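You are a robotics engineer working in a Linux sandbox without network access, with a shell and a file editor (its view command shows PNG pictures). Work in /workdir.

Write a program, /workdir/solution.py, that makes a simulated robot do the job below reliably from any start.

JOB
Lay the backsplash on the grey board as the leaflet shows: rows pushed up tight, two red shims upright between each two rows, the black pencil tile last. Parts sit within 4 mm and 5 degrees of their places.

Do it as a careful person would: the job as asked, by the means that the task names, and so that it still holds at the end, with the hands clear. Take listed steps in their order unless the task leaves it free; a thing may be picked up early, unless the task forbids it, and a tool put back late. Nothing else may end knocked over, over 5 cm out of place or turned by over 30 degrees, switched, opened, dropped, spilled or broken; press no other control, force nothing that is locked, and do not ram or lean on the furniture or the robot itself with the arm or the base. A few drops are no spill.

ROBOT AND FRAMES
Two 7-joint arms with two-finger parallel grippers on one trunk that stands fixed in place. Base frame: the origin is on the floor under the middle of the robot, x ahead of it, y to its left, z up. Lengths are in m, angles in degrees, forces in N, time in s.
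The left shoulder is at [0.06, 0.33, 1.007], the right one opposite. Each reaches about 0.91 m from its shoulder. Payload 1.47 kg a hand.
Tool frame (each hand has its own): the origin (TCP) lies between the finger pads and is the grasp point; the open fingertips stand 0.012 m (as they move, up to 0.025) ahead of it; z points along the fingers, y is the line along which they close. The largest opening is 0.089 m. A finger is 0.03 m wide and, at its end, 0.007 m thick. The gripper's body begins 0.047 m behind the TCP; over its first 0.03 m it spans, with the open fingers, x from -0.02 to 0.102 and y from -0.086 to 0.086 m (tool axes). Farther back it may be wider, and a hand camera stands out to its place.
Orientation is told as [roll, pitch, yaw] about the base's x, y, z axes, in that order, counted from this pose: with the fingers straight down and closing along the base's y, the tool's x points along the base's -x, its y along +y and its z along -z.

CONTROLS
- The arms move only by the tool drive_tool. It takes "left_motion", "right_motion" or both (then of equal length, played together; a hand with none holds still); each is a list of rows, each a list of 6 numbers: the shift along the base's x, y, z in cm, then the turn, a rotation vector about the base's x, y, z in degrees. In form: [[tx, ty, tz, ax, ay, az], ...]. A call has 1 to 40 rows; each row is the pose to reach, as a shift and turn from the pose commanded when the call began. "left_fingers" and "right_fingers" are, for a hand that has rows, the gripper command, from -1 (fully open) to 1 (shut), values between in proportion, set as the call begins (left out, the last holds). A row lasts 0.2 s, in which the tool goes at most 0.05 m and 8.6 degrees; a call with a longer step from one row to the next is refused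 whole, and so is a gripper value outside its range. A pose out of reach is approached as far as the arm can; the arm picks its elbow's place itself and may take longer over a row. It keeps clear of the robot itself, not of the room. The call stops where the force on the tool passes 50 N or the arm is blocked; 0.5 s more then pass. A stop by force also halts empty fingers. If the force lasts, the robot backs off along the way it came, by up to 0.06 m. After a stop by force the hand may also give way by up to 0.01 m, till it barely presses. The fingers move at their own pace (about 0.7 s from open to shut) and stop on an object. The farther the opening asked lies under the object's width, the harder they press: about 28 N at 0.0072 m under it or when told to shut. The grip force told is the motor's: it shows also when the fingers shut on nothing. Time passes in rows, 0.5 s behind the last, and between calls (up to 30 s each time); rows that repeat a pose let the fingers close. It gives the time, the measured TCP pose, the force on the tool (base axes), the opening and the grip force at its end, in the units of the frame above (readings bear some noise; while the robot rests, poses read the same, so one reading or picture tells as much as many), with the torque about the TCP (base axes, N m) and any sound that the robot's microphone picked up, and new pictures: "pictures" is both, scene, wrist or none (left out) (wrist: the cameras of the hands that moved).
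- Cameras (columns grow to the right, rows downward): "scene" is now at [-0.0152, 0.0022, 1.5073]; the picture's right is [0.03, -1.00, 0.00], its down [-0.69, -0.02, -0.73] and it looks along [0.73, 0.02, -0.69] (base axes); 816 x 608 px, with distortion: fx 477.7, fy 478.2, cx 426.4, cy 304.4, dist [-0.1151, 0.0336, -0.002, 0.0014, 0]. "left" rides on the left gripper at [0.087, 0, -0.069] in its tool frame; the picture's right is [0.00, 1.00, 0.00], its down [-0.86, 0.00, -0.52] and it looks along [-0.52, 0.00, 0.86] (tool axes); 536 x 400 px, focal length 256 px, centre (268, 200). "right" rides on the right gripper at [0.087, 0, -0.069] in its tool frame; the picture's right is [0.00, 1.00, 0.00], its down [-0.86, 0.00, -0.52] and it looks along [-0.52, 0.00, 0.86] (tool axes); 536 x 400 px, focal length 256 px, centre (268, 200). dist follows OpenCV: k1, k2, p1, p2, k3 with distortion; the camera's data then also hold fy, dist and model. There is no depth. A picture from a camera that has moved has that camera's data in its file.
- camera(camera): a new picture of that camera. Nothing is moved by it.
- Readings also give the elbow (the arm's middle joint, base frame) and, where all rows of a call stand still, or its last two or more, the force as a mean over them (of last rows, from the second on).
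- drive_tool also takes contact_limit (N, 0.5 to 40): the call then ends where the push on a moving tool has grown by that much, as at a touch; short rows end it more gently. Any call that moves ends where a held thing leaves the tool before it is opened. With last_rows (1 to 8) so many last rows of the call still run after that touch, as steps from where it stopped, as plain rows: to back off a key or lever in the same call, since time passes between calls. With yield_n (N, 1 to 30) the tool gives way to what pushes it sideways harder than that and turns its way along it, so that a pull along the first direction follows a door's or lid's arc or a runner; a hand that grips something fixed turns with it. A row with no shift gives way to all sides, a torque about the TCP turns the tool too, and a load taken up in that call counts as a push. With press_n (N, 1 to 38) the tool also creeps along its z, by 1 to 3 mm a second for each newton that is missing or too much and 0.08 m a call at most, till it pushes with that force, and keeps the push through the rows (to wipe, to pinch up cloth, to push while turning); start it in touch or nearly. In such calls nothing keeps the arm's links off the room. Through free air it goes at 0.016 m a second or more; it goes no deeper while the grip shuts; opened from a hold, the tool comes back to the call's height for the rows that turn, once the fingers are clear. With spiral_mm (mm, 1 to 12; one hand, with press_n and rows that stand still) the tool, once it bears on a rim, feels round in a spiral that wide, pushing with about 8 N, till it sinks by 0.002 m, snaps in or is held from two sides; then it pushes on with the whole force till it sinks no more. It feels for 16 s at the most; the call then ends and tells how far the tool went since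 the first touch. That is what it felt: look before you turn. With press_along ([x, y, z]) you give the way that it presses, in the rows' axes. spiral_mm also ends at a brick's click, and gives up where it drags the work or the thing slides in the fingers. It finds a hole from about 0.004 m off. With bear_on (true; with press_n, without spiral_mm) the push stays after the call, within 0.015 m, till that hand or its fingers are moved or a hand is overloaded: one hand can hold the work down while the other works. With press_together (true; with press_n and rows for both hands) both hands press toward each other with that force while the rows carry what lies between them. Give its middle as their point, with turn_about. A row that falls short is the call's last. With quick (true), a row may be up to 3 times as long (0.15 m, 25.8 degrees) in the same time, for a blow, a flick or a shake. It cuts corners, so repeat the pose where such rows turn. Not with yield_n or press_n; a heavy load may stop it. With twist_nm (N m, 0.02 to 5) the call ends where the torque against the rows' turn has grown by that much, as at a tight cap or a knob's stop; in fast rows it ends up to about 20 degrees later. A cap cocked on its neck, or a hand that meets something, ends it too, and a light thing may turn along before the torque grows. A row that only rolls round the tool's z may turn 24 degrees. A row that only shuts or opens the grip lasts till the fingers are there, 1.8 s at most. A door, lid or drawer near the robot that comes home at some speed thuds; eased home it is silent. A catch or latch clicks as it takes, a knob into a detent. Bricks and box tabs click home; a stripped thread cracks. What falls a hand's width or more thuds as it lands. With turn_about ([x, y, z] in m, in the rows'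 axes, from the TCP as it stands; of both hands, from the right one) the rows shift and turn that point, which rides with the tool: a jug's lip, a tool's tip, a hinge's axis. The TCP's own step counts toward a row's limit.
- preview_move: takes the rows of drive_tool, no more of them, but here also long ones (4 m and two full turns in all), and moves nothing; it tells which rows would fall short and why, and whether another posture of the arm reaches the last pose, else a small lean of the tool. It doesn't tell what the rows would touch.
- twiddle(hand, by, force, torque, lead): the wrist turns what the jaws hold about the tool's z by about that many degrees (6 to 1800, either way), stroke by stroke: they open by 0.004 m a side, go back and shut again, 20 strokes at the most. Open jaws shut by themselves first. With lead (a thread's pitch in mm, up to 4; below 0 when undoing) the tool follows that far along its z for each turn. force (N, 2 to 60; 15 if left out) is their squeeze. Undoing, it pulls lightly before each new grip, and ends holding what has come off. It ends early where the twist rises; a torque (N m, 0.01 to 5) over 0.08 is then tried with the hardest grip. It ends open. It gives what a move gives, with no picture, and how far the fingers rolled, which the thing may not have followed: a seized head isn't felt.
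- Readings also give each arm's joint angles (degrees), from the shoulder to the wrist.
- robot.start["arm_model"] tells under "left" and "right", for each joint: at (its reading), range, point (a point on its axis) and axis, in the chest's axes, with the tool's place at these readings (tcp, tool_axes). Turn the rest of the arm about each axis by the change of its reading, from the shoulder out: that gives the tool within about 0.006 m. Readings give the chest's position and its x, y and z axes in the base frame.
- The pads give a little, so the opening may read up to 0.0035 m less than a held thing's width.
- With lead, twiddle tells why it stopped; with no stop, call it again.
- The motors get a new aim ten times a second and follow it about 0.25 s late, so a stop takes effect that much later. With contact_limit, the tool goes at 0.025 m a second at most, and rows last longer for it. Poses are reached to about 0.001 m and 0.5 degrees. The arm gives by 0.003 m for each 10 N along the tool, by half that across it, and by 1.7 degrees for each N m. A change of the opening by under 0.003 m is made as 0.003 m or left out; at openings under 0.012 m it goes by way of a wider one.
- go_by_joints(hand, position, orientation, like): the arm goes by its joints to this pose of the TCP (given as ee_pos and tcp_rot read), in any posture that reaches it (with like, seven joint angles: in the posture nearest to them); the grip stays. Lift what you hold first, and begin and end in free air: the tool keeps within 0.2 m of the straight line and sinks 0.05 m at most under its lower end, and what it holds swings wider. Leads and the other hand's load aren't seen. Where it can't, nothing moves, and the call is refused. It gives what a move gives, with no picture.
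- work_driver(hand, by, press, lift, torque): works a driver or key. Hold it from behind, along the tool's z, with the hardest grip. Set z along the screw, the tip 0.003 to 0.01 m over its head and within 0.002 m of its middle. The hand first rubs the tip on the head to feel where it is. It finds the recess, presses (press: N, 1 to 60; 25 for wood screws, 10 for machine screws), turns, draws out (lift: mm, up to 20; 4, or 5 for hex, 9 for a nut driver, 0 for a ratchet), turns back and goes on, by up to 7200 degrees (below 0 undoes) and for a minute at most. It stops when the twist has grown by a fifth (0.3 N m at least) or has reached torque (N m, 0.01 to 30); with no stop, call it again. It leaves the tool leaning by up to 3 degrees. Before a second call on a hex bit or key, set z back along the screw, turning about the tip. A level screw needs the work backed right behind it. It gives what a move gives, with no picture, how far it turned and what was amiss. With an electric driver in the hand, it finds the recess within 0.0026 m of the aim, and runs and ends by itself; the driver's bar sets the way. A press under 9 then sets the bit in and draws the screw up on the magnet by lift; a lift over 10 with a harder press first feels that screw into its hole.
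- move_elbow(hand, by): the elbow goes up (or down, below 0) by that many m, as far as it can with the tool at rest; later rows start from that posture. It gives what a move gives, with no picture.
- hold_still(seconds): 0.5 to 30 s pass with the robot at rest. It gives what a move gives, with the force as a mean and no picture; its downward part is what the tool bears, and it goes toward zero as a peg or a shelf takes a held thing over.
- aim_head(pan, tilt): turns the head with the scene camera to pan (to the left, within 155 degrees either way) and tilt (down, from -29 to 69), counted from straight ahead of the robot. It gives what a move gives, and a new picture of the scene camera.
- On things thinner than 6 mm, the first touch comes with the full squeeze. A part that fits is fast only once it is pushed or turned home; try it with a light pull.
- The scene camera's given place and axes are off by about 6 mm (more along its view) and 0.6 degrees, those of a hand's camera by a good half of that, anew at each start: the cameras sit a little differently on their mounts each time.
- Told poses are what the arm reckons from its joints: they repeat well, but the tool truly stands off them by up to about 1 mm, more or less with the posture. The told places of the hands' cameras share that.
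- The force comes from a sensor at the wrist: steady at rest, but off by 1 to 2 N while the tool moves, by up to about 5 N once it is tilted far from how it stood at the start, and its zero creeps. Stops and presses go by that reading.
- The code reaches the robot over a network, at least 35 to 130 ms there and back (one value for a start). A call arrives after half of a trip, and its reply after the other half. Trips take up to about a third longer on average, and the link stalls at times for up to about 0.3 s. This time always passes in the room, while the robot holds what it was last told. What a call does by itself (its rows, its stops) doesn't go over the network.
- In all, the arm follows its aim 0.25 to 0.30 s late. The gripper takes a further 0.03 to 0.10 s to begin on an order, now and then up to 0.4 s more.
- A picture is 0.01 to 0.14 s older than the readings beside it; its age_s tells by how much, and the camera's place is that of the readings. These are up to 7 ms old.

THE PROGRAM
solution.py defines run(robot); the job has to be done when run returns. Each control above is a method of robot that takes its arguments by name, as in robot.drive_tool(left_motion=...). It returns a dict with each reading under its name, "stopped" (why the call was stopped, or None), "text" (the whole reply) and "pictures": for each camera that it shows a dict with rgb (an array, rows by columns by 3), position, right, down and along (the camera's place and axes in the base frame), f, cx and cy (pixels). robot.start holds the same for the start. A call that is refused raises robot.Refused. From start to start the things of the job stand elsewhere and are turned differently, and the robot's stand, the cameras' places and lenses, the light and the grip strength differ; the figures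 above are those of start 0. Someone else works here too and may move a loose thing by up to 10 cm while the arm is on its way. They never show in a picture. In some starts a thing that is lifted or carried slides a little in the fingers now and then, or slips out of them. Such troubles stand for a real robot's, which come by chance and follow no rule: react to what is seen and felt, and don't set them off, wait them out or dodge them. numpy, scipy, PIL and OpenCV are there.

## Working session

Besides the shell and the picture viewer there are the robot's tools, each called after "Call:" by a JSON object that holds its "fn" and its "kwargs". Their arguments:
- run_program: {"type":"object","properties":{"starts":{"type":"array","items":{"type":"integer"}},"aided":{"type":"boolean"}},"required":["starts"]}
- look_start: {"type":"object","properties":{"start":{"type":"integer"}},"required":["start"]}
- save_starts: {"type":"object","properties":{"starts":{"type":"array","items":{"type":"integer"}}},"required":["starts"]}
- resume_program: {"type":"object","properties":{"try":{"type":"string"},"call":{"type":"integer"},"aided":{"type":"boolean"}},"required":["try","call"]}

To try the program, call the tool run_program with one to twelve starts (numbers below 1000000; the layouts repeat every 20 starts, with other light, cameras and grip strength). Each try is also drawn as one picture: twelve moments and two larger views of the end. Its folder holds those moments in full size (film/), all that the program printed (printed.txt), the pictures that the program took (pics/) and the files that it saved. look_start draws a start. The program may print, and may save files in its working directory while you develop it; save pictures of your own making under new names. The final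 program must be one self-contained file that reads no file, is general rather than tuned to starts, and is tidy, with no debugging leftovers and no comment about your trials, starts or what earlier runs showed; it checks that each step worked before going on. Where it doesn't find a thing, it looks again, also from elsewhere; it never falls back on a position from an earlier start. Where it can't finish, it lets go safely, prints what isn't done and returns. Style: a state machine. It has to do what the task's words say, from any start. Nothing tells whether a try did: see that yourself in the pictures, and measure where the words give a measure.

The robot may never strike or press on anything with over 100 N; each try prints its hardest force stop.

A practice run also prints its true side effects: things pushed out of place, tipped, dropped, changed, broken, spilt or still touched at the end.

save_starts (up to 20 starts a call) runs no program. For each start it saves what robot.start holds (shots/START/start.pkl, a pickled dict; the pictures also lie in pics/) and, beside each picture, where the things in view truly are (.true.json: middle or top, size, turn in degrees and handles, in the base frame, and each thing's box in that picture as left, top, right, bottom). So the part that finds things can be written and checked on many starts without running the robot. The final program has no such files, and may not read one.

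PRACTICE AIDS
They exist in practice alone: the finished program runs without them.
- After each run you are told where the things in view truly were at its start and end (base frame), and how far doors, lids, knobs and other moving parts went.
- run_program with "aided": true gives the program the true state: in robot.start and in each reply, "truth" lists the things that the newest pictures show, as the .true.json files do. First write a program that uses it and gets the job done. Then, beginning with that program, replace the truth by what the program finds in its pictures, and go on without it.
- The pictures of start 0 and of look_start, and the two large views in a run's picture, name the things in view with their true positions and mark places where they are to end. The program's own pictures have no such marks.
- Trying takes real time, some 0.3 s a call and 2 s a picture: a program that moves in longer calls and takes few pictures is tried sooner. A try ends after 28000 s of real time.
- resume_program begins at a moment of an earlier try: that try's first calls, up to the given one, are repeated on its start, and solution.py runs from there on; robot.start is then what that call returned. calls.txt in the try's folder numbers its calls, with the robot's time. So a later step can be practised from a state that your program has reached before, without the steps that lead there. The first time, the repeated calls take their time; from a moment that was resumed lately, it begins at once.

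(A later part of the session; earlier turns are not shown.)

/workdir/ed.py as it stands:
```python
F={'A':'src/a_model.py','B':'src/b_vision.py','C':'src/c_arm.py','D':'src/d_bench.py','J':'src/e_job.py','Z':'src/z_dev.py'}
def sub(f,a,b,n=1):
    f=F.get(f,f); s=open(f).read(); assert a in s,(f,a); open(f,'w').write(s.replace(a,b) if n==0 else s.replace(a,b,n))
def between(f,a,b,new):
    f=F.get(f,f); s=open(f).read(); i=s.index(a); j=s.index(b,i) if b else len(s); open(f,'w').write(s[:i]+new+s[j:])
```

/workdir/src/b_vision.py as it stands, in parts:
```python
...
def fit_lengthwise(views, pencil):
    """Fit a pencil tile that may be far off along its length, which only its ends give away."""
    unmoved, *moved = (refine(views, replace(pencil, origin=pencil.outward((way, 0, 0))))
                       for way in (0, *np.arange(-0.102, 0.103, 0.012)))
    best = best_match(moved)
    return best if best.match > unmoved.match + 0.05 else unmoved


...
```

```bash
cd /workdir && awk '{ if ($8+0>5 || $8+0<-5) print }' sl.txt | cut -c1-70; cat > e1.py <<'EOF'
from ed import *
sub('B', "    return best if best.match > unmoved.match + 0.05 else unmoved", "    return best if best.match > max(unmoved.match + 0.05, 0.9) else unmoved")
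EOF
PYTHONPATH=. python3 e1.py; sed -n 236,242p src/b_vision.py; cat build.sh; cat src/z_dev.py | head -160
```

```text
022_start8 801 m0 0.77 best 0.83 shift 59 | 44 48 51 55 59 60 72 76 77
041_start44 425 m0 0.84 best 0.93 shift -27 | 60 63 68 71 92 89 92 92 
041_start44 436 m0 0.87 best 1.00 shift -36 | 71 68 69 73 99 99 99 84 
def fit_lengthwise(views, pencil):
    """Fit a pencil tile that may be far off along its length, which only its ends give away."""
    unmoved, *moved = (refine(views, replace(pencil, origin=pencil.outward((way, 0, 0))))
                       for way in (0, *np.arange(-0.102, 0.103, 0.012)))
    best = best_match(moved)
    return best if best.match > max(unmoved.match + 0.05, 0.9) else unmoved

#!/bin/bash
# build.sh final | build.sh [drop rates, e.g. "tile=0.4,red=0.5,black=1"]
cd /workdir
if [ "$1" = final ]; then cat src/[a-y]_*.py > solution.py; else cat src/[a-z]_*.py | sed "s/dict(DROPS)/dict($1)/" > solution.py; fi
python3 -m py_compile solution.py && wc -l solution.py


# ================================================================================== development logging only
import time as _time, traceback as _tb
np.set_printoptions(precision=4, suppress=True, linewidth=200)
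_LOG = open("log.txt", "w")
def _p(*a):
    _LOG.write(" ".join(map(str, a)) + "\n"); _LOG.flush()
_J = []
def _pp(part):
    b = _J[0].bench.board
    e = Rotation.from_matrix(b.axes.T @ part.axes).as_euler("xyz", degrees=True)
    return "%s uvh %s rpy %s m%.2f" % (part.kind.name, (b.inward(part.origin) * 1000).round(1), e.round(1), part.match)
class _Robot:
    def __init__(s, r):
        s._r = r; s.start = r.start; s.Refused = r.Refused; s.n = 0; s.t = 0; s.truth = []
    def __getattr__(s, name):
        f = getattr(s._r, name)
        def g(**k):
            s.n += 1
            r = f(**k); s.t = r.get("t", s.t)
            side = k.get("hand") or ("left" if "left_motion" in k else "right" if "right_motion" in k else None)
            if side:
                b = _J[0].bench.board if _J[0].bench else Frame(np.zeros(3), np.eye(3))
                _p("   #%d t%.1f %s %s n%d uvh%s rot%s F%s w%.4f j%s %s %s" % (
                    s.n, s.t, name[:5], side[0], len(k.get(side + "_motion", [])), (b.inward(r[side + "_ee_pos"]) * 1000).round(1),
                    np.array(r[side + "_tcp_rot"]).round(1), np.array(r[side + "_ft_force"]).round(1), r[side + "_grip_width"],
                    np.array(r[side + "_joint angles"]).round().astype(int),
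                    " ".join("%s=%s" % (a, k[a]) for a in ("contact_limit", "press_n") if a in k) + (" PIC" if r.get("pictures") else ""), (r["stopped"] or "").replace("the force on the tool changed by as much as was asked","TOUCH").split("; the commanded")[0][:150]))
            else:
                _p("   #%d %s" % (s.n, name))
            if r.get("pictures") and r.get("truth"):
                s.truth = r["truth"]["things"] if isinstance(r["truth"], dict) else r["truth"]
                if side and _J[0].bench:
                    for t in s.truth:
                        if np.linalg.norm(np.array(t["centre"][:2]) - r[side + "_ee_pos"][:2]) < 0.035:
                            _p("        TRUE", t["name"], (b.inward(t["centre"]) * 1000).round(1), t["yaw"], "tilt", t["tilt"])
            return r
        return g
import pickle as _pk
_REC = {"views": {}, "fits": []}
_vinit, _refine = View.__init__, refine
def _vi(self, picture, mount=np.zeros(6), grey=None, hidden=()):
    _vinit(self, picture, mount, grey, hidden)
    self.n = _J[0].robot.n
    _REC["views"][self.n] = dict(pos=np.array(picture["position"]), mount=mount, grey=grey, hidden=hidden, truth=_J[0].robot.truth)
View.__init__ = _vi
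def refine(views, part, freedom=FLAT, reach=0.008, above=-np.inf, start=(0,) * 6):
    r = _refine(views, part, freedom, reach, above, start)
    _REC["fits"].append(dict(views=[v.n for v in views], origin=part.origin, axes=part.axes, kind=part.kind.name, freedom=freedom, reach=reach, above=above, out=(r.origin, r.axes, r.match), state=_J[0].now))
    return r
def _truth():
    b = _J[0].bench.board
    return "; ".join("%s %s y%.0f t%.1f" % (t["name"], (b.inward(t["centre"]) * 1000).round(1), t["yaw"], t["tilt"]) for t in _J[0].robot.truth
                     if _J[0]._near is not None and np.linalg.norm(np.array(t["centre"][:2]) - _J[0]._near[:2]) < 0.045)
def _wrap_state(name):
    f = getattr(Job, name)
    def g(self):
        t0 = _time.process_time(); self.now = name
        _p("%s [%s]" % (name.upper(), self.slot))
        try:
            r = f(self)
        except (Setback, self.robot.Refused) as e:
            _p("  SETBACK", e); _EV.append("%d:%s:%s" % (self.robot.n, name, str(e)[:60])); raise
        if name == "calibrate":
            _p("  board", self.bench.board.origin, self.bench.board.yaw, [a.mount * 1000 for a in self.arms], self.head_mount * 1000)
        if name == "survey":
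            for p in self.bench.loose: _p("  loose", _pp(p))
        if name == "read_rack":
            rk = self.bench.rack_beside(self.part.origin); self._near = None
            _p("  RACK", " ; ".join(("edge " if p.kind is EDGEWISE_SHIM else "") + "%.0f m%.2f" % (self.bench.board.inward(p.origin)[1] * 1000, p.match) for p in self.bench.loose if self.bench.in_groove(p) and rk.distance(p.origin) < 0),
               "| TRUE", " ; ".join("%s t%.0f" % ((self.bench.board.inward(t["centre"]) * 1000).round(), t["tilt"]) for t in self.robot.truth if "shim" in t["name"] and rk.distance(np.array(t["centre"])) < 0.05))
        if name == "approach": _p("  seen", _pp(self.part), self.plan and (self.plan.arm.side, self.plan.pose[3:].round(1), self.plan.room))
        if name in ("inspect", "push") and self.slot.part: _p("  laid", _pp(self.slot.part), "err", (np.array(self.bench.error(self.slot)) * (1000, 1000, 1)).round(1))
        if name == "check":
            for s in self.bench.slots:
                if s.part: _p("  check", _pp(s.part), "err", (np.array(self.bench.error(s)) * (1000, 1000, 1)).round(1))
        if name in ("free", "shift", "centre", "park", "stand_up", "turn_over") or name == "seek" and r is State.SURVEY: _EV.append("%d:%s" % (self.robot.n, name.upper()))
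        dt = _time.process_time() - t0
        if dt > 1.5: _p("  cpu %.1f" % dt)
        return r
    setattr(Job, name, g)
_EV = []
for _s in State:
    if _s is not State.DONE: _wrap_state(_s.name.lower())
_examine = Job.examine
def _ex(self, point, kinds):
    n0 = self.robot.n; known = [(p.origin, p.axes, p.kind.name, p.kind.size) for p in self.bench.parts]
    r = _examine(self, point, kinds); self._near = r.origin if r else point
    _REC.setdefault("examined", []).append(dict(views=[n for n in _REC["views"] if n > n0], point=point, kinds=[k.name for k in kinds], known=known,
        racks={k: (p.origin, p.axes) for k, p in self.bench.racks.items()}, out=r and (r.origin, r.axes, r.kind.name, r.kind.size, r.match)))
    _p("  examined", (self.bench.board.inward(point) * 1000).round(), "->", r and (_pp(r), r.kind.size), "| TRUE", _truth())
    return r
Job.examine = _ex
# test of the recoveries: open the fingers at a random point of some carries
_DROP = dict(DROPS)
_bring = Job.bring
def _br(self, *waypoints):
    arm, kind = self.arm, self.held.kind
    if self.now == "carry" and kind is SHIM and self.bench.over_rack(arm.pose[:3]) and not self._dropped.get(self.slot) and self._rng.random() < _DROP.get("rack", 0):
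        self._dropped[self.slot] = 1; b = self.bench; rack = b.rack_beside(arm.pose[:3])
        here = rack.inward(arm.pose[:3])[1]; vs = [rack.inward(p.origin)[1] - here for p in b.loose if b.in_groove(p) and rack.distance(p.origin) < 0]
        d = min(vs, key=abs) if vs else -np.sign(here) * 0.07; way = b.board.axes[:, 1] * np.sign(d); mode = self._rng.choice(["tip", "shove", "both"])
        length = abs(d) - 0.028 + self._rng.uniform(0, 0.045) * (mode != "tip")
        length = min(length, 0.066 - here * np.sign(d) - 0.028 * sum(np.sign(v) == np.sign(d) for v in vs))
        p0 = raised(arm.pose, 0.001); arm.creep(p0, shifted(p0, way * max(length, 0.001)), step=0.004)
        if mode != "shove":
            back = self._rng.uniform(0.022, 0.04); up = raised(arm.pose, 0.03)
            p1 = shifted(raised(arm.pose, 0.004), -way * back) + (0, 0, 0, 0, 0, 0); p1[4] = 42
            centre = shifted(raised(arm.pose, 0.007), -way * back)[:3] + frame_of(arm.pose).axes @ self.held.origin
            p1 = shifted(p1, centre - frame_of(p1).outward(self.held.origin))
            arm.glide(up, raised(p1, 0.03)); arm.feel(p1, step=0.002)
        arm.set_fingers(0.026); arm.glide(raised(arm.pose, 0.04))
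        raise Setback("TEST rack " + mode)
    if self.now == "carry" and kind is SHIM and self.bench.over_rack(arm.pose[:3]) and not self._dropped.get(self.slot) and self._rng.random() < _DROP.get("beside", 0):
        self._dropped[self.slot] = 1; b = self.bench; up = raised(arm.pose, 0.045)
        p1 = shifted(raised(arm.pose, self._rng.uniform(0.025, 0.05)), b.board.axes[:, 0] * self._rng.choice([-1, 1, 1]) * self._rng.uniform(0.004, 0.02))
        p1[4] = self._rng.choice([0, 25, 42]); arm.glide(up, at_height(p1, up[2]), p1)
        arm.set_fingers(0.026); arm.glide(raised(arm.pose, 0.02))
        raise Setback("TEST beside")
    if self.now == "carry" and self._dropped.get(self.slot, 0) < _DROP.get("times", 1) and self._rng.random() < _DROP.get(kind.colour, _DROP.get("tile", 0)):
        self._dropped[self.slot] = self._dropped.get(self.slot, 0) + 1
        z = max(waypoints[-1][2], arm.pose[2] + 0.04); path = [at_height(p, z) for p in (arm.pose, *waypoints)]
        s = np.cumsum([0] + [np.linalg.norm((b - a)[:3]) + 1e-6 for a, b in zip(path, path[1:])])
        at = lambda d: np.array([np.interp(d, s, c) for c in np.array(path).T])
        d = s[-1] * self._rng.uniform(-0.1, 1.05) if "late" not in _DROP else s[-1] - self._rng.uniform(0, _DROP["late"]); d = min(max(d, 0), s[-1])
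        arm.glide(*[p for p, k in zip(path, s) if k < d], at(d))
        step = min(0.02, 6 / (1e-6 + max(np.linalg.norm((at(d + 0.001 * k + 0.001) - at(d + 0.001 * k))[3:]) for k in range(60)) / 0.001))
        arm.drive([at(d + step * k * ("late" not in _DROP)) for k in (1, 2, 3)], opening=arm.opening + 0.02)
        raise Setback("TEST drop of " + kind.name)
    return _bring(self, *waypoints)
Job.bring = _br
_survey = Job.survey
def _sv(self):
    global TO_UPEND
    r = _survey(self)
    if not hasattr(self, "_flipped"):
        self._flipped = True
        for p in self.bench.loose:
            if p.kind in TILES[3 * ("halves" in _DROP):6] and self._rng.random() < _DROP.get("flip", 0):
                p.kind = p.kind._replace(name="flip me"); TO_UPEND += (p.kind,)
    return r
Job.survey = _sv
def run(robot):
    r = _Robot(robot); j = Job(r); _J.append(j)
    j._dropped = {}; j._rng = np.random.default_rng(int(np.sum(robot.start["pictures"]["scene"]["rgb"], dtype=np.int64)))
    import builtins
    globals()["print"] = lambda *a: None if str(a[0]).startswith("Setback") else builtins.print(*a)
    try:
        j.run()
    except Exception:
        _p(_tb.format_exc()); print(_tb.format_exc())
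    if j.bench: _REC["board"] = (j.bench.board.origin, j.bench.board.axes)
    _pk.dump(_REC, open("rec.pkl", "wb"))
    _p("EVENTS", " | ".join(_EV))
    print("calls", r.n, "t", r.t, "setbacks", j.setbacks)
```

```bash
cd /workdir && cat src/a_model.py src/b_vision.py
```

```text
"""Lay the backsplash sample on the grey board with two arms.

The head camera finds the board and the parts.  Each hand camera is calibrated on the board's screws and then
measures every part before the grip and after the release.  A row is laid a finger's width from the one before it,
two shims go into that gap, and the row is pushed up tight and measured.  The pencil tile comes last.

A part that was moved or has slipped from the fingers is searched for and looked at from three sides.  If it lies
askew or in the way, it is first put down on a free spot of the table.  From there a fallen shim goes back into a
rack, and an upturned tile is turned over.

Lengths are in metres, angles in degrees.  Board coordinates: u runs away from the inner face of the near batten,
v to the left of the board's middle, h upward from the grey face.
"""
from collections import Counter, namedtuple
from dataclasses import dataclass, replace
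from enum import Enum, auto
from functools import partial
from itertools import cycle, product

import cv2
import numpy as np
from scipy.optimize import least_squares
from scipy.spatial.transform import Rotation

# ---------------------------------------------------------------------------------------------------- the kit

# How a part's colour shows: the height down to which the sides have it, the doubt in that height, the radius of the
# upper edges, and the width of the bare rim around it.
Glaze = namedtuple("Glaze", "foot doubt radius rim")
# size: length, width, height.  turn: the angle after which the outline is the same again.
# depth: how far below the upper face the fingertips go.
Kind = namedtuple("Kind", "name colour size glaze turn depth", defaults=(180, 0.0075))

FULL, HALF = (0.105, 0.050, 0.010), (0.050, 0.050, 0.010)
GLAZES = {"white": Glaze(0.0095, 0.003, 0.001, 0.0),
          "green": Glaze(0.0055, 0.003, 0.001, 0.0),
          "blue": Glaze(0.0065, 0.003, 0.0025, 0.0)}
WHITE, GREEN, BLUE = (Kind(f"{c} tile", c, FULL, glaze) for c, glaze in GLAZES.items())
WHITE_HALF, GREEN_HALF, BLUE_HALF = (Kind(f"{c} half tile", c, HALF, glaze, 90) for c, glaze in GLAZES.items())
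PENCIL = Kind("pencil tile", "black", (0.269, 0.016, 0.016), Glaze(0.004, 0.004, 0.006, 0.001), depth=0.0125)
TILES = (WHITE, GREEN, BLUE, WHITE_HALF, GREEN_HALF, BLUE_HALF, PENCIL)
UPTURNED = tuple(kind._replace(name="upturned tile", colour="bare", glaze=Glaze(0.008, 0.003, 0.0, 0.0))
                 for kind in (WHITE, WHITE_HALF))
BOARD = Kind("board", "grey", (0.275, 0.271, 0.011), Glaze(0.011, 0.0, 0.0, 0.0))

# A shim is shaped like a U and stands on its legs.  When it lies flat, its first axis points to the legs' ends.
SHIM = Kind("shim", "red", (0.026, 0.0042, 0.040), Glaze(0.0, 0.0, 0.0, 0.0), depth=0.018)
FLAT_SHIM = SHIM._replace(size=(0.040, 0.026, 0.0042), depth=0.0035)
CROSSWISE_SHIM = FLAT_SHIM._replace(size=(0.026, 0.040, 0.0042))
EDGEWISE_SHIM = SHIM._replace(size=(0.0042, 0.040, 0.026), depth=0.0075)
TO_UPEND = (FLAT_SHIM, *UPTURNED)
CORNERS = np.array(list(product((-1, 1), repeat=3)))
SHIM_BLOCKS = np.array([CORNERS * (0.004, 0.0021, 0.020) + (-0.009, 0, 0),
                        CORNERS * (0.004, 0.0021, 0.020) + (0.009, 0, 0),
                        CORNERS * (0.013, 0.0021, 0.007) + (0, 0, 0.013)])

# The leaflet's rows, from the near batten on: each tile with the v of its middle.
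ROWS = (((WHITE, 0.0825), (GREEN, -0.0275), (BLUE_HALF, -0.110)),
        ((GREEN_HALF, 0.110), (WHITE, 0.0275), (WHITE, -0.0825)),
        ((BLUE, 0.0825), (WHITE, -0.0275), (GREEN_HALF, -0.110)),
        ((WHITE_HALF, 0.110), (BLUE, 0.0275), (WHITE, -0.0825)))
SHIM_V = 0.110
JOINT = SHIM.size[1]
PITCH = FULL[1] + JOINT
SPARE = 0.0006                # the leaflet's joints are wider than a shim; a tile that no shim backs keeps this of each
TOLERANCE = (0.004, 0.004, 5.0)          # along u, along v and in yaw

BOARD_HEIGHT = 0.751          # nominal; each hand feels for the true height
BATTEN_WIDTH, BATTEN_HEIGHT = 0.018, 0.008
SCREWS = np.array([(u, v, 0.0085) for u in (-0.009, 0.130, 0.2605) for v in (-0.1445, 0.1445)])
RACK, RACK_FLOOR, GROOVE = (0.030, 0.164, 0.014), 0.004, 0.005
LEAFLET_SLOPE = 0.58          # how far the leaflet, which stands behind the board, leans back per unit of height

UP = np.array([0.0, 0.0, 1.0])


def spin(angle, axis="z"):
    return Rotation.from_euler(axis, angle, degrees=True).as_matrix()


def wrap(angle, period):
    return (angle + period / 2) % period - period / 2


def lattice(first, second, third=0.0):
    """Points (first[i], second[j], third) as an array of rows and columns."""
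    return np.stack(np.broadcast_arrays(np.asarray(first)[:, None], np.asarray(second)[None, :], third), -1)


@dataclass(eq=False)
class Frame:
    """A place and three axes (the columns of a matrix)."""
    origin: np.ndarray
    axes: np.ndarray

    def outward(self, local):
        return np.asarray(local) @ self.axes.T + self.origin

    def inward(self, points):
        return (np.asarray(points) - self.origin) @ self.axes

    @property
    def yaw(self):
        return np.degrees(np.arctan2(self.axes[1, 0], self.axes[0, 0]))


@dataclass(eq=False)
class Part(Frame):
    """A part of the kit, with the origin in its middle; match tells how well the pictures bore it out."""
    kind: Kind
    match: float = 0.9

    @property
    def half(self):
        return np.array(self.kind.size) / 2

    @property
    def top(self):
        """The height of the highest corner."""
        return self.origin[2] + abs(self.axes[2]) @ self.half

    @property
    def footprint(self):
        """Points all over the part, a little above its underside."""
        along, across = np.linspace(-1, 1, 21) * self.half[0], np.linspace(-1, 1, 7) * self.half[1]
        return self.outward(lattice(along, across, 0.004 - self.half[2]))

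    def distance(self, points):
        """Distance of points from the part's outline seen from above; negative inside."""
        flat = np.array(points, float)
        flat[..., 2] = self.origin[2]
        beyond = np.abs(self.inward(flat)[..., :2]) - self.half[:2]
        return np.linalg.norm(np.maximum(beyond, 0), axis=-1) + np.minimum(beyond.max(-1), 0)

    def resting_on(self, floor):
        """The same part, level on a floor."""
        return replace(self, origin=np.append(self.origin[:2], floor + self.half[2]), axes=spin(self.yaw))


def as_it_lies(shim):
    """A shim in any attitude, described such that the fingers can take it from above by two edges that are level."""
    slopes = abs(shim.axes[2])
    if shim.axes[2, 2] > 0.9:
        return shim
    closing = 0 if slopes[0] < max(slopes[2], 0.2) else 2
    along, upward = sorted({0, 1, 2} - {closing}, key=lambda axis: slopes[axis])
    first, third = -shim.axes[:, along], shim.axes[:, upward] * np.sign(shim.axes[2, upward])
    size = tuple(SHIM.size[axis] for axis in (along, closing, upward))
    kind = next((kind for kind in (FLAT_SHIM, CROSSWISE_SHIM) if kind.size == size),
                SHIM._replace(size=size, depth=0.0075))
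    return replace(shim, axes=np.column_stack([first, np.cross(third, first), third]), kind=kind)


# ----------------------------------------------------------------------------------------------------- vision

def ramp(values, low, high):
    return np.clip((values - low) / (high - low), 0, 1)


def softened(misses):
    """Misses with the large ones shrunk, so that outliers weigh little in a sum of squares."""
    return np.sign(misses) * np.sqrt(np.log1p(misses ** 2))


class View:
    """A picture with its camera's pose, corrected for the way the camera sits on its mount."""

    def __init__(self, picture, mount=np.zeros(6), grey=None, hidden=()):
        self.picture = picture
        self.logs = np.log(np.asarray(picture["rgb"], np.float32) + 5)
        self.grey = np.zeros(3, np.float32) if grey is None else grey
        self.signals = {}
        self.remount(mount)
        self.clear = np.zeros(self.logs.shape[:2], np.float32)
        self.clear[2:-2, 2:-2] = 1
        self.clear[self.silhouette(hidden) > 0] = 0

    def remount(self, mount):
        told = Frame(np.array(self.picture["position"], float),
                     np.column_stack([self.picture[k] for k in ("right", "down", "along")]))
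        self.camera = Frame(told.outward(mount[:3]), told.axes @ Rotation.from_rotvec(mount[3:]).as_matrix())

    def project(self, points):
        local, lens = self.camera.inward(points), self.picture
        depth = np.maximum(local[..., 2], 0.01)
        x, y = local[..., 0] / depth, local[..., 1] / depth
        if lens.get("dist") is not None:
            k1, k2, p1, p2, k3 = lens["dist"]
            r2 = x * x + y * y
            gain = 1 + r2 * (k1 + r2 * (k2 + r2 * k3))
            x, y = (x * gain + 2 * p1 * x * y + p2 * (r2 + 2 * x * x),
                    y * gain + p1 * (r2 + 2 * y * y) + 2 * p2 * x * y)
        return np.stack([lens["f"] * x + lens["cx"], lens.get("fy", lens["f"]) * y + lens["cy"]], -1)

    def silhouette(self, blocks):
        """A mask of the pixels that some blocks take up, each given by its corners."""
        mask = np.zeros(self.clear.shape, np.uint8)
        for corners in blocks:
            cv2.fillConvexPoly(mask, cv2.convexHull((4 * self.project(corners)).astype(np.int32)), 1, shift=2)
        return mask

    @staticmethod
    def read(image, pixels):
        """Values of an image at a two-dimensional array of pixel positions."""
        pixels = pixels.astype(np.float32)
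        return cv2.remap(image, pixels[..., 0], pixels[..., 1], cv2.INTER_LINEAR)

    def signal(self, colour):
        """An image that runs from 0 to about 1 with the likeness to a colour; the board serves as grey card."""
        if colour not in self.signals:
            r, g, b = np.moveaxis(self.logs - self.grey, -1, 0)
            light, cool, green = (r + g + b) / 3, b - r, g - (r + b) / 2
            neutral = np.minimum(ramp(-cool, -0.30, -0.12), ramp(-green, -0.14, -0.07))
            self.signals[colour] = {
                "grey": lambda: ramp(cool, 0.0, 0.4),
                "white": lambda: ramp(b, -0.3, 0.45) * neutral,
                "green": lambda: ramp(green, 0.02, 0.17) * ramp(cool, -0.40, -0.15),
                "blue": lambda: ramp(cool, -0.05, 0.35) * ramp(-green, -0.14, -0.06),
                "black": lambda: ramp(-r, 0.0, 0.7) * ramp(cool, -0.45, -0.2) * neutral,
                "red": lambda: ramp(r - g, 0.25, 0.9),
                "bare": lambda: ramp(-abs(cool + 0.22), -0.105, -0.045) * ramp(light, -0.5, -0.25) * neutral,
            }[colour]().astype(np.float32)
        return self.signals[colour]

    def unexplained(self, colour, known):
        """The signal of a colour, apart from what the known parts account for; bare clay does not pass for white."""
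        blocks = [part.outward(CORNERS * (part.half + 0.003)) for part in known if part.kind.colour == colour]
        signal = self.signal(colour) * self.clear * (1 - self.silhouette(blocks))
        return signal * (1 - self.signal("bare")) if colour == "white" else signal

    def mean_logs(self, points):
        """The median log colour at those of the points that are in sight."""
        pixels = self.project(points.reshape(1, -1, 3))
        return np.median(self.read(self.logs, pixels)[self.read(self.clear, pixels) > 0.99], axis=0)


def search(view, kind, frame, span_u, span_v, floor, known=(), cell=0.002):
    """Further parts of a kind that lie flat at the height floor within two spans of a frame, the best first."""
    length, width, height = kind.size
    border = int(np.hypot(length, width) / 2 / cell) + 8
    us, vs = (np.arange(low - border * cell, high + border * cell, cell) for low, high in (span_u, span_v))
    points = frame.outward(lattice(us, vs))
    points[..., 2] = floor + (kind.glaze.foot + height) / 2
    pixels = view.project(points)
    plan, seen = view.read(view.signal(kind.colour), pixels), view.read(view.clear, pixels) > 0.99
    fresh = view.read(view.unexplained(kind.colour, known), pixels)
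    core = cv2.blur(plan * seen, (int(0.6 * width / cell) | 1,) * 2) > 0.4
    core[:border] = core[-border:] = core[:, :border] = core[:, -border:] = False
    middles = np.argwhere(core)
    if not len(middles):
        return []
    inside, outside = (cv2.blur(np.where(seen, image, fill).astype(np.float32), (2, 2)).ravel()
                       for image, fill in (((plan + 3 * fresh) / 4, 0.2), (fresh, 0.6)))
    along, across = np.linspace(-1, 1, 12) * (length / 2 - 0.005), np.linspace(-1, 1, 6) * (width / 2 - 0.005)
    strips = [lattice(along, [sign * (width / 2 + 0.0055)]) for sign in (-1, 1)]
    strips += [lattice([sign * (length / 2 + 0.0055)], across) for sign in (-1, 1)]
    index = middles @ (len(vs), 1)
    yaws = np.arange(-kind.turn / 2, kind.turn / 2, np.degrees(0.004 / length))

    def mean(image, offsets, yaw):
        steps = np.ceil(offsets.reshape(-1, 3) @ spin(yaw)[:2].T / cell).astype(int) @ (len(vs), 1)
        return image[index[:, None] + steps].mean(1)

    scores = []
    for yaw in yaws:
        around = np.array([mean(outside, strip, yaw) for strip in strips])
        scores.append(mean(inside, lattice(along, across), yaw) - (around.max(0) + around.mean(0)) / 2)
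    best, turns = np.max(scores, 0), yaws[np.argmax(scores, 0)]
    found = []
    while best.max() > 0.28:
        k = best.argmax()
        origin = np.append(points[tuple(middles[k])][:2], floor + height / 2)
        found.append(Part(origin, spin(frame.yaw + turns[k]), kind, best[k]))
        best[found[-1].distance(points[middles[:, 0], middles[:, 1]]) < 0.4 * width] = 0
    return found


def red_patches(view, frame, span_u, span_v, z, known=(), cell=0.001):
    """The middles of further shim-sized red patches within two spans of a frame, taken to lie at height z."""
    points = frame.outward(lattice(np.arange(*span_u, cell), np.arange(*span_v, cell)))
    points[..., 2] = z
    red = (view.read(view.unexplained("red", known), view.project(points)) > 0.4).astype(np.uint8)
    count, labels = cv2.connectedComponents(cv2.morphologyEx(red, cv2.MORPH_OPEN, np.ones((5, 5))))
    patches = sorted((points[labels == label] for label in range(1, count)), key=len, reverse=True)
    return [patch.mean(0) for patch in patches if 0.0001 < len(patch) * cell ** 2 < 0.003]


def white_front(view, frame, span_u, span_v, z, cell=0.002):
    """How near a broad white thing comes within two spans of a frame: values of v, and the least u for each."""
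    us, vs = np.arange(*span_u, cell), np.arange(*span_v, cell)
    points = frame.outward(lattice(us, vs))
    points[..., 2] = z
    white = view.read(view.signal("white"), view.project(points)) > 0.4
    near = cv2.blur(white.astype(np.float32), (31, 19)) > 0.14
    return vs, np.where(near.any(0), us[near.argmax(0)], span_u[1])


def outline(view, part, above):
    """Points (in the part's axes) on the edges that bound the part's colour in a view, with the edges' ways."""
    foot, _, radius, rim = part.kind.glaze
    half = part.half - (rim, rim, 0)
    bounds = np.array([UP * foot - half, half])
    eye = part.inward(view.camera.origin)
    facing = np.array([eye < bounds[0], eye > bounds[1]])
    points, ways = [], []
    for way, (a, b) in enumerate(((1, 2), (0, 2), (0, 1))):
        low, high = bounds[:, way]
        for i, j in ((0, 0), (0, 1), (1, 0), (1, 1)):
            if facing[i, a] == facing[j, b] or high - low < 0.0125:
                continue
            corner, outward, direction = np.zeros(3), np.zeros(3), np.eye(3)[way]
            corner[[a, b]], outward[[a, b]] = (bounds[i, a], bounds[j, b]), (2 * i - 1, 2 * j - 1)
            if outward[2] > 0:
                normal = np.cross(direction, eye - corner)
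                corner += radius * (normal * np.sign(normal @ outward) / np.linalg.norm(normal) - outward)
            stations = np.linspace(low + 0.003, high - 0.003, int(np.clip((high - low) / 0.002, 8, 30)))
            points += [corner + direction * station for station in stations]
            ways += [direction] * len(stations)
    keep = part.outward(points)[:, 2] > above
    return np.array(points)[keep], np.array(ways)[keep]


Edges = namedtuple("Edges", "points pixels normals strengths doubts")


def edges(view, part, reach, above):
    """Where the colour ends across a part's outline, up to reach away from it."""
    points, ways = outline(view, part, above)
    if not len(points):
        return Edges(points, np.zeros((0, 2)), np.zeros((0, 2)), np.zeros(0), np.zeros(0))
    pixels = view.project(part.outward(points))
    tangents = view.project(part.outward(points + 0.001 * ways)) - pixels
    tangents /= np.linalg.norm(tangents, axis=1, keepdims=True) + 1e-9
    normals = tangents[:, ::-1] * (1, -1)
    normals *= np.sign(((pixels - view.project(part.origin)) * normals).sum(1, keepdims=True))
    foot, doubt, *_ = part.kind.glaze
    lower = points - UP * doubt * np.isclose(points[:, 2:] + part.half[2], foot)
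    doubts = abs(((view.project(part.outward(lower)) - pixels) * normals).sum(1))

    span = max(2.5, reach * view.picture["f"] / np.linalg.norm(part.origin - view.camera.origin))
    offsets = np.arange(-np.ceil(span) - 2, np.ceil(span) + 2.1, 0.5)
    lines = pixels[:, None] + offsets[:, None] * normals[:, None]
    profiles = np.mean([view.read(view.signal(part.kind.colour), lines + k * tangents[:, None]) for k in (-1, 0, 1)], 0)
    seen = view.read(view.clear, lines) > 0.99
    drops = (profiles[:, :-6] - profiles[:, 6:] + profiles[:, 2:-4] - profiles[:, 4:-2]) * (seen[:, :-6] & seen[:, 6:])
    offsets = offsets[3:-3]
    peak = np.clip((drops * (1 - 0.3 * (offsets / span) ** 2)).argmax(1), 1, len(offsets) - 2)
    before, top, after = (drops[np.arange(len(points)), peak + k] for k in (-1, 0, 1))
    shifts = offsets[peak] + 0.25 * np.clip((after - before) / np.maximum(2 * top - before - after, 1e-6), -2, 2)
    keep = seen[:, seen.shape[1] // 2 - 4:seen.shape[1] // 2 + 5].all(1)
    return Edges(*(values[keep] for values in (points, pixels + shifts[:, None] * normals, normals, top, doubts)))


# How far a part may be off along and about its own axes; it turns about the middle of its underside.
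FLAT, UNTURNED = (0.01, 0.01, 0, 0, 0, 10), (0.01, 0.01, 0, 0, 0, 0)
LEANING, ANY_WAY = (0.008, 0.001, 0, 8, 0, 1), (0.01, 0.01, 0.01, 10, 10, 10)


def refine(views, part, freedom=FLAT, reach=0.008, above=-np.inf, start=(0, 0, 0, 0, 0, 0)):
    """Fit a part's outline to the pictures; its match is the share of the outline that they bear out."""
    scale = np.array(freedom, float)

    def moved(steps):
        change, foot = steps * scale, -part.half * UP
        turn = Rotation.from_rotvec(change[3:], degrees=True).as_matrix()
        return replace(part, origin=part.outward(change[:3] + foot - turn @ foot), axes=part.axes @ turn)

    def misses(steps, found):
        guess = moved(steps)
        return np.concatenate([((view.project(guess.outward(edge.points)) - edge.pixels) * edge.normals).sum(1)
                               / np.hypot(1, edge.doubts / 1.5) for view, edge in zip(views, found)])

    steps = np.array(start, float)
    for span, softness in ((reach, 3.0), (reach * 0.6, 2.0), (reach * 0.3, 1.5), (0.0015, 1.5)):
        found = [edges(view, moved(steps), span, above) for view in views]
        strong = np.concatenate([edge.strengths for edge in found]) > 0.2
        if strong.sum() < 8:
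            return replace(part, match=0.0)
        steps = least_squares(lambda s: np.append(softened(misses(s, found)[strong] / softness), s), steps,
                              max_nfev=15).x
    return replace(moved(steps), match=np.mean(strong & (abs(misses(steps, found)) < 1.8)))


def best_match(parts):
    return max(parts, key=lambda part: part.match, default=None)


def fit_lengthwise(views, pencil):
    """Fit a pencil tile that may be far off along its length, which only its ends give away."""
    unmoved, *moved = (refine(views, replace(pencil, origin=pencil.outward((way, 0, 0))))
                       for way in (0, *np.arange(-0.102, 0.103, 0.012)))
    best = best_match(moved)
    return best if best.match > max(unmoved.match + 0.05, 0.9) else unmoved


def fit_standing(views, shim, above):
    """Fit an upright shim that may lean either way; only what is above a height is in sight."""
    return best_match(refine(views, shim, LEANING, above=above, start=(0, 0, 0, lean, 0, 0)) for lean in (0, -2, 2))


def red_mask(view, near, known):
    """The pixels of the red patch nearest to a point, apart from those of the known shims."""
    red = (view.unexplained("red", known) > 0.5) * view.silhouette([near + 0.045 * CORNERS])
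    pixels = np.argwhere(cv2.morphologyEx(red, cv2.MORPH_OPEN, np.ones((3, 3))))
    if not len(pixels):
        return red
    _, labels = cv2.connectedComponents(cv2.dilate(red, np.ones((7, 7))))
    nearest = pixels[np.linalg.norm(pixels - view.project(near)[::-1], axis=1).argmin()]
    return red * (labels == labels[tuple(nearest)])


def triangulate(views, masks, near):
    """The point in line with the middles of the masks."""
    middles = [np.argwhere(mask).mean(0)[::-1] for mask in masks]
    return least_squares(lambda point: np.ravel([view.project(point) for view in views] - np.array(middles)),
                         near, x_scale=0.001).x


def overlap(views, masks, shim):
    """How well a shim's silhouettes agree with the masks, from 0 to 1."""
    drawn = [view.silhouette(shim.outward(SHIM_BLOCKS)) for view in views]
    shared = sum(cv2.countNonZero(mask & shape) for mask, shape in zip(masks, drawn))
    return shared / (sum(map(cv2.countNonZero, masks + drawn)) - shared)


def fit_fallen(views, masks, middle):
    """The shim, in whatever attitude, that agrees best with the masks."""
    agreement = partial(overlap, views, masks)
    attitudes = Rotation.from_quat(np.random.default_rng(0).normal(size=(1500, 4))).as_matrix()
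    guesses = sorted((Part(middle - 0.002 * axes[:, 2], axes, SHIM) for axes in attitudes), key=agreement)
    return max((refine(views, guess, ANY_WAY, 0.005) for guess in guesses[-12:]), key=agreement)


def find_groove(view, guess, cell=0.0002):
    """The middle of a rack's dark groove near a frame whose first axis runs across it."""
    points = guess.outward(lattice(np.arange(-0.01, 0.01, cell), np.linspace(-0.012, 0.012, 13)))
    width = round(GROOVE / cell)
    light = np.convolve(view.read(view.logs[..., 0], view.project(points)).mean(1), np.ones(width), "valid")
    return points[light.argmin() + width // 2].mean(0)


def find_screw(view, guess, radius):
    """The point at which a view shows a dark screw head on a batten, within radius of a guess, or None."""
    cell, rim = 0.0004, 18
    steps = np.arange(-int(radius / cell) - rim, int(radius / cell) + rim + 1) * cell
    points = guess + lattice(steps, steps)
    pixels = view.project(points)
    red = view.read(np.exp(view.logs[..., 0]), pixels)
    offsets = lattice(*[np.arange(-rim, rim + 1) * cell] * 2)
    distance = np.linalg.norm(offsets, axis=-1)
    ring, disc = ((distance > 0.0052) & (distance < 0.007)).astype(np.uint8), (distance < 0.0018).astype(np.uint8)
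    around = cv2.erode(red * (view.read(view.clear, pixels) > 0.99), ring)
    score = ((around - cv2.dilate(red, disc)) / (around + 10))[rim:-rim, rim:-rim]
    i, j = np.unravel_index(score.argmax(), score.shape)
    if score[i, j] < 0.2:
        return None
    patch = red[i:i + 2 * rim + 1, j:j + 2 * rim + 1]
    bright, dark = np.median(patch[ring > 0]), patch[disc > 0].mean()
    weights = ramp((bright - patch) / (bright - dark), 0.25, 0.75) * (distance < 0.0062)
    return points[i + rim, j + rim] + np.tensordot(weights, offsets, 2) / weights.sum()
```

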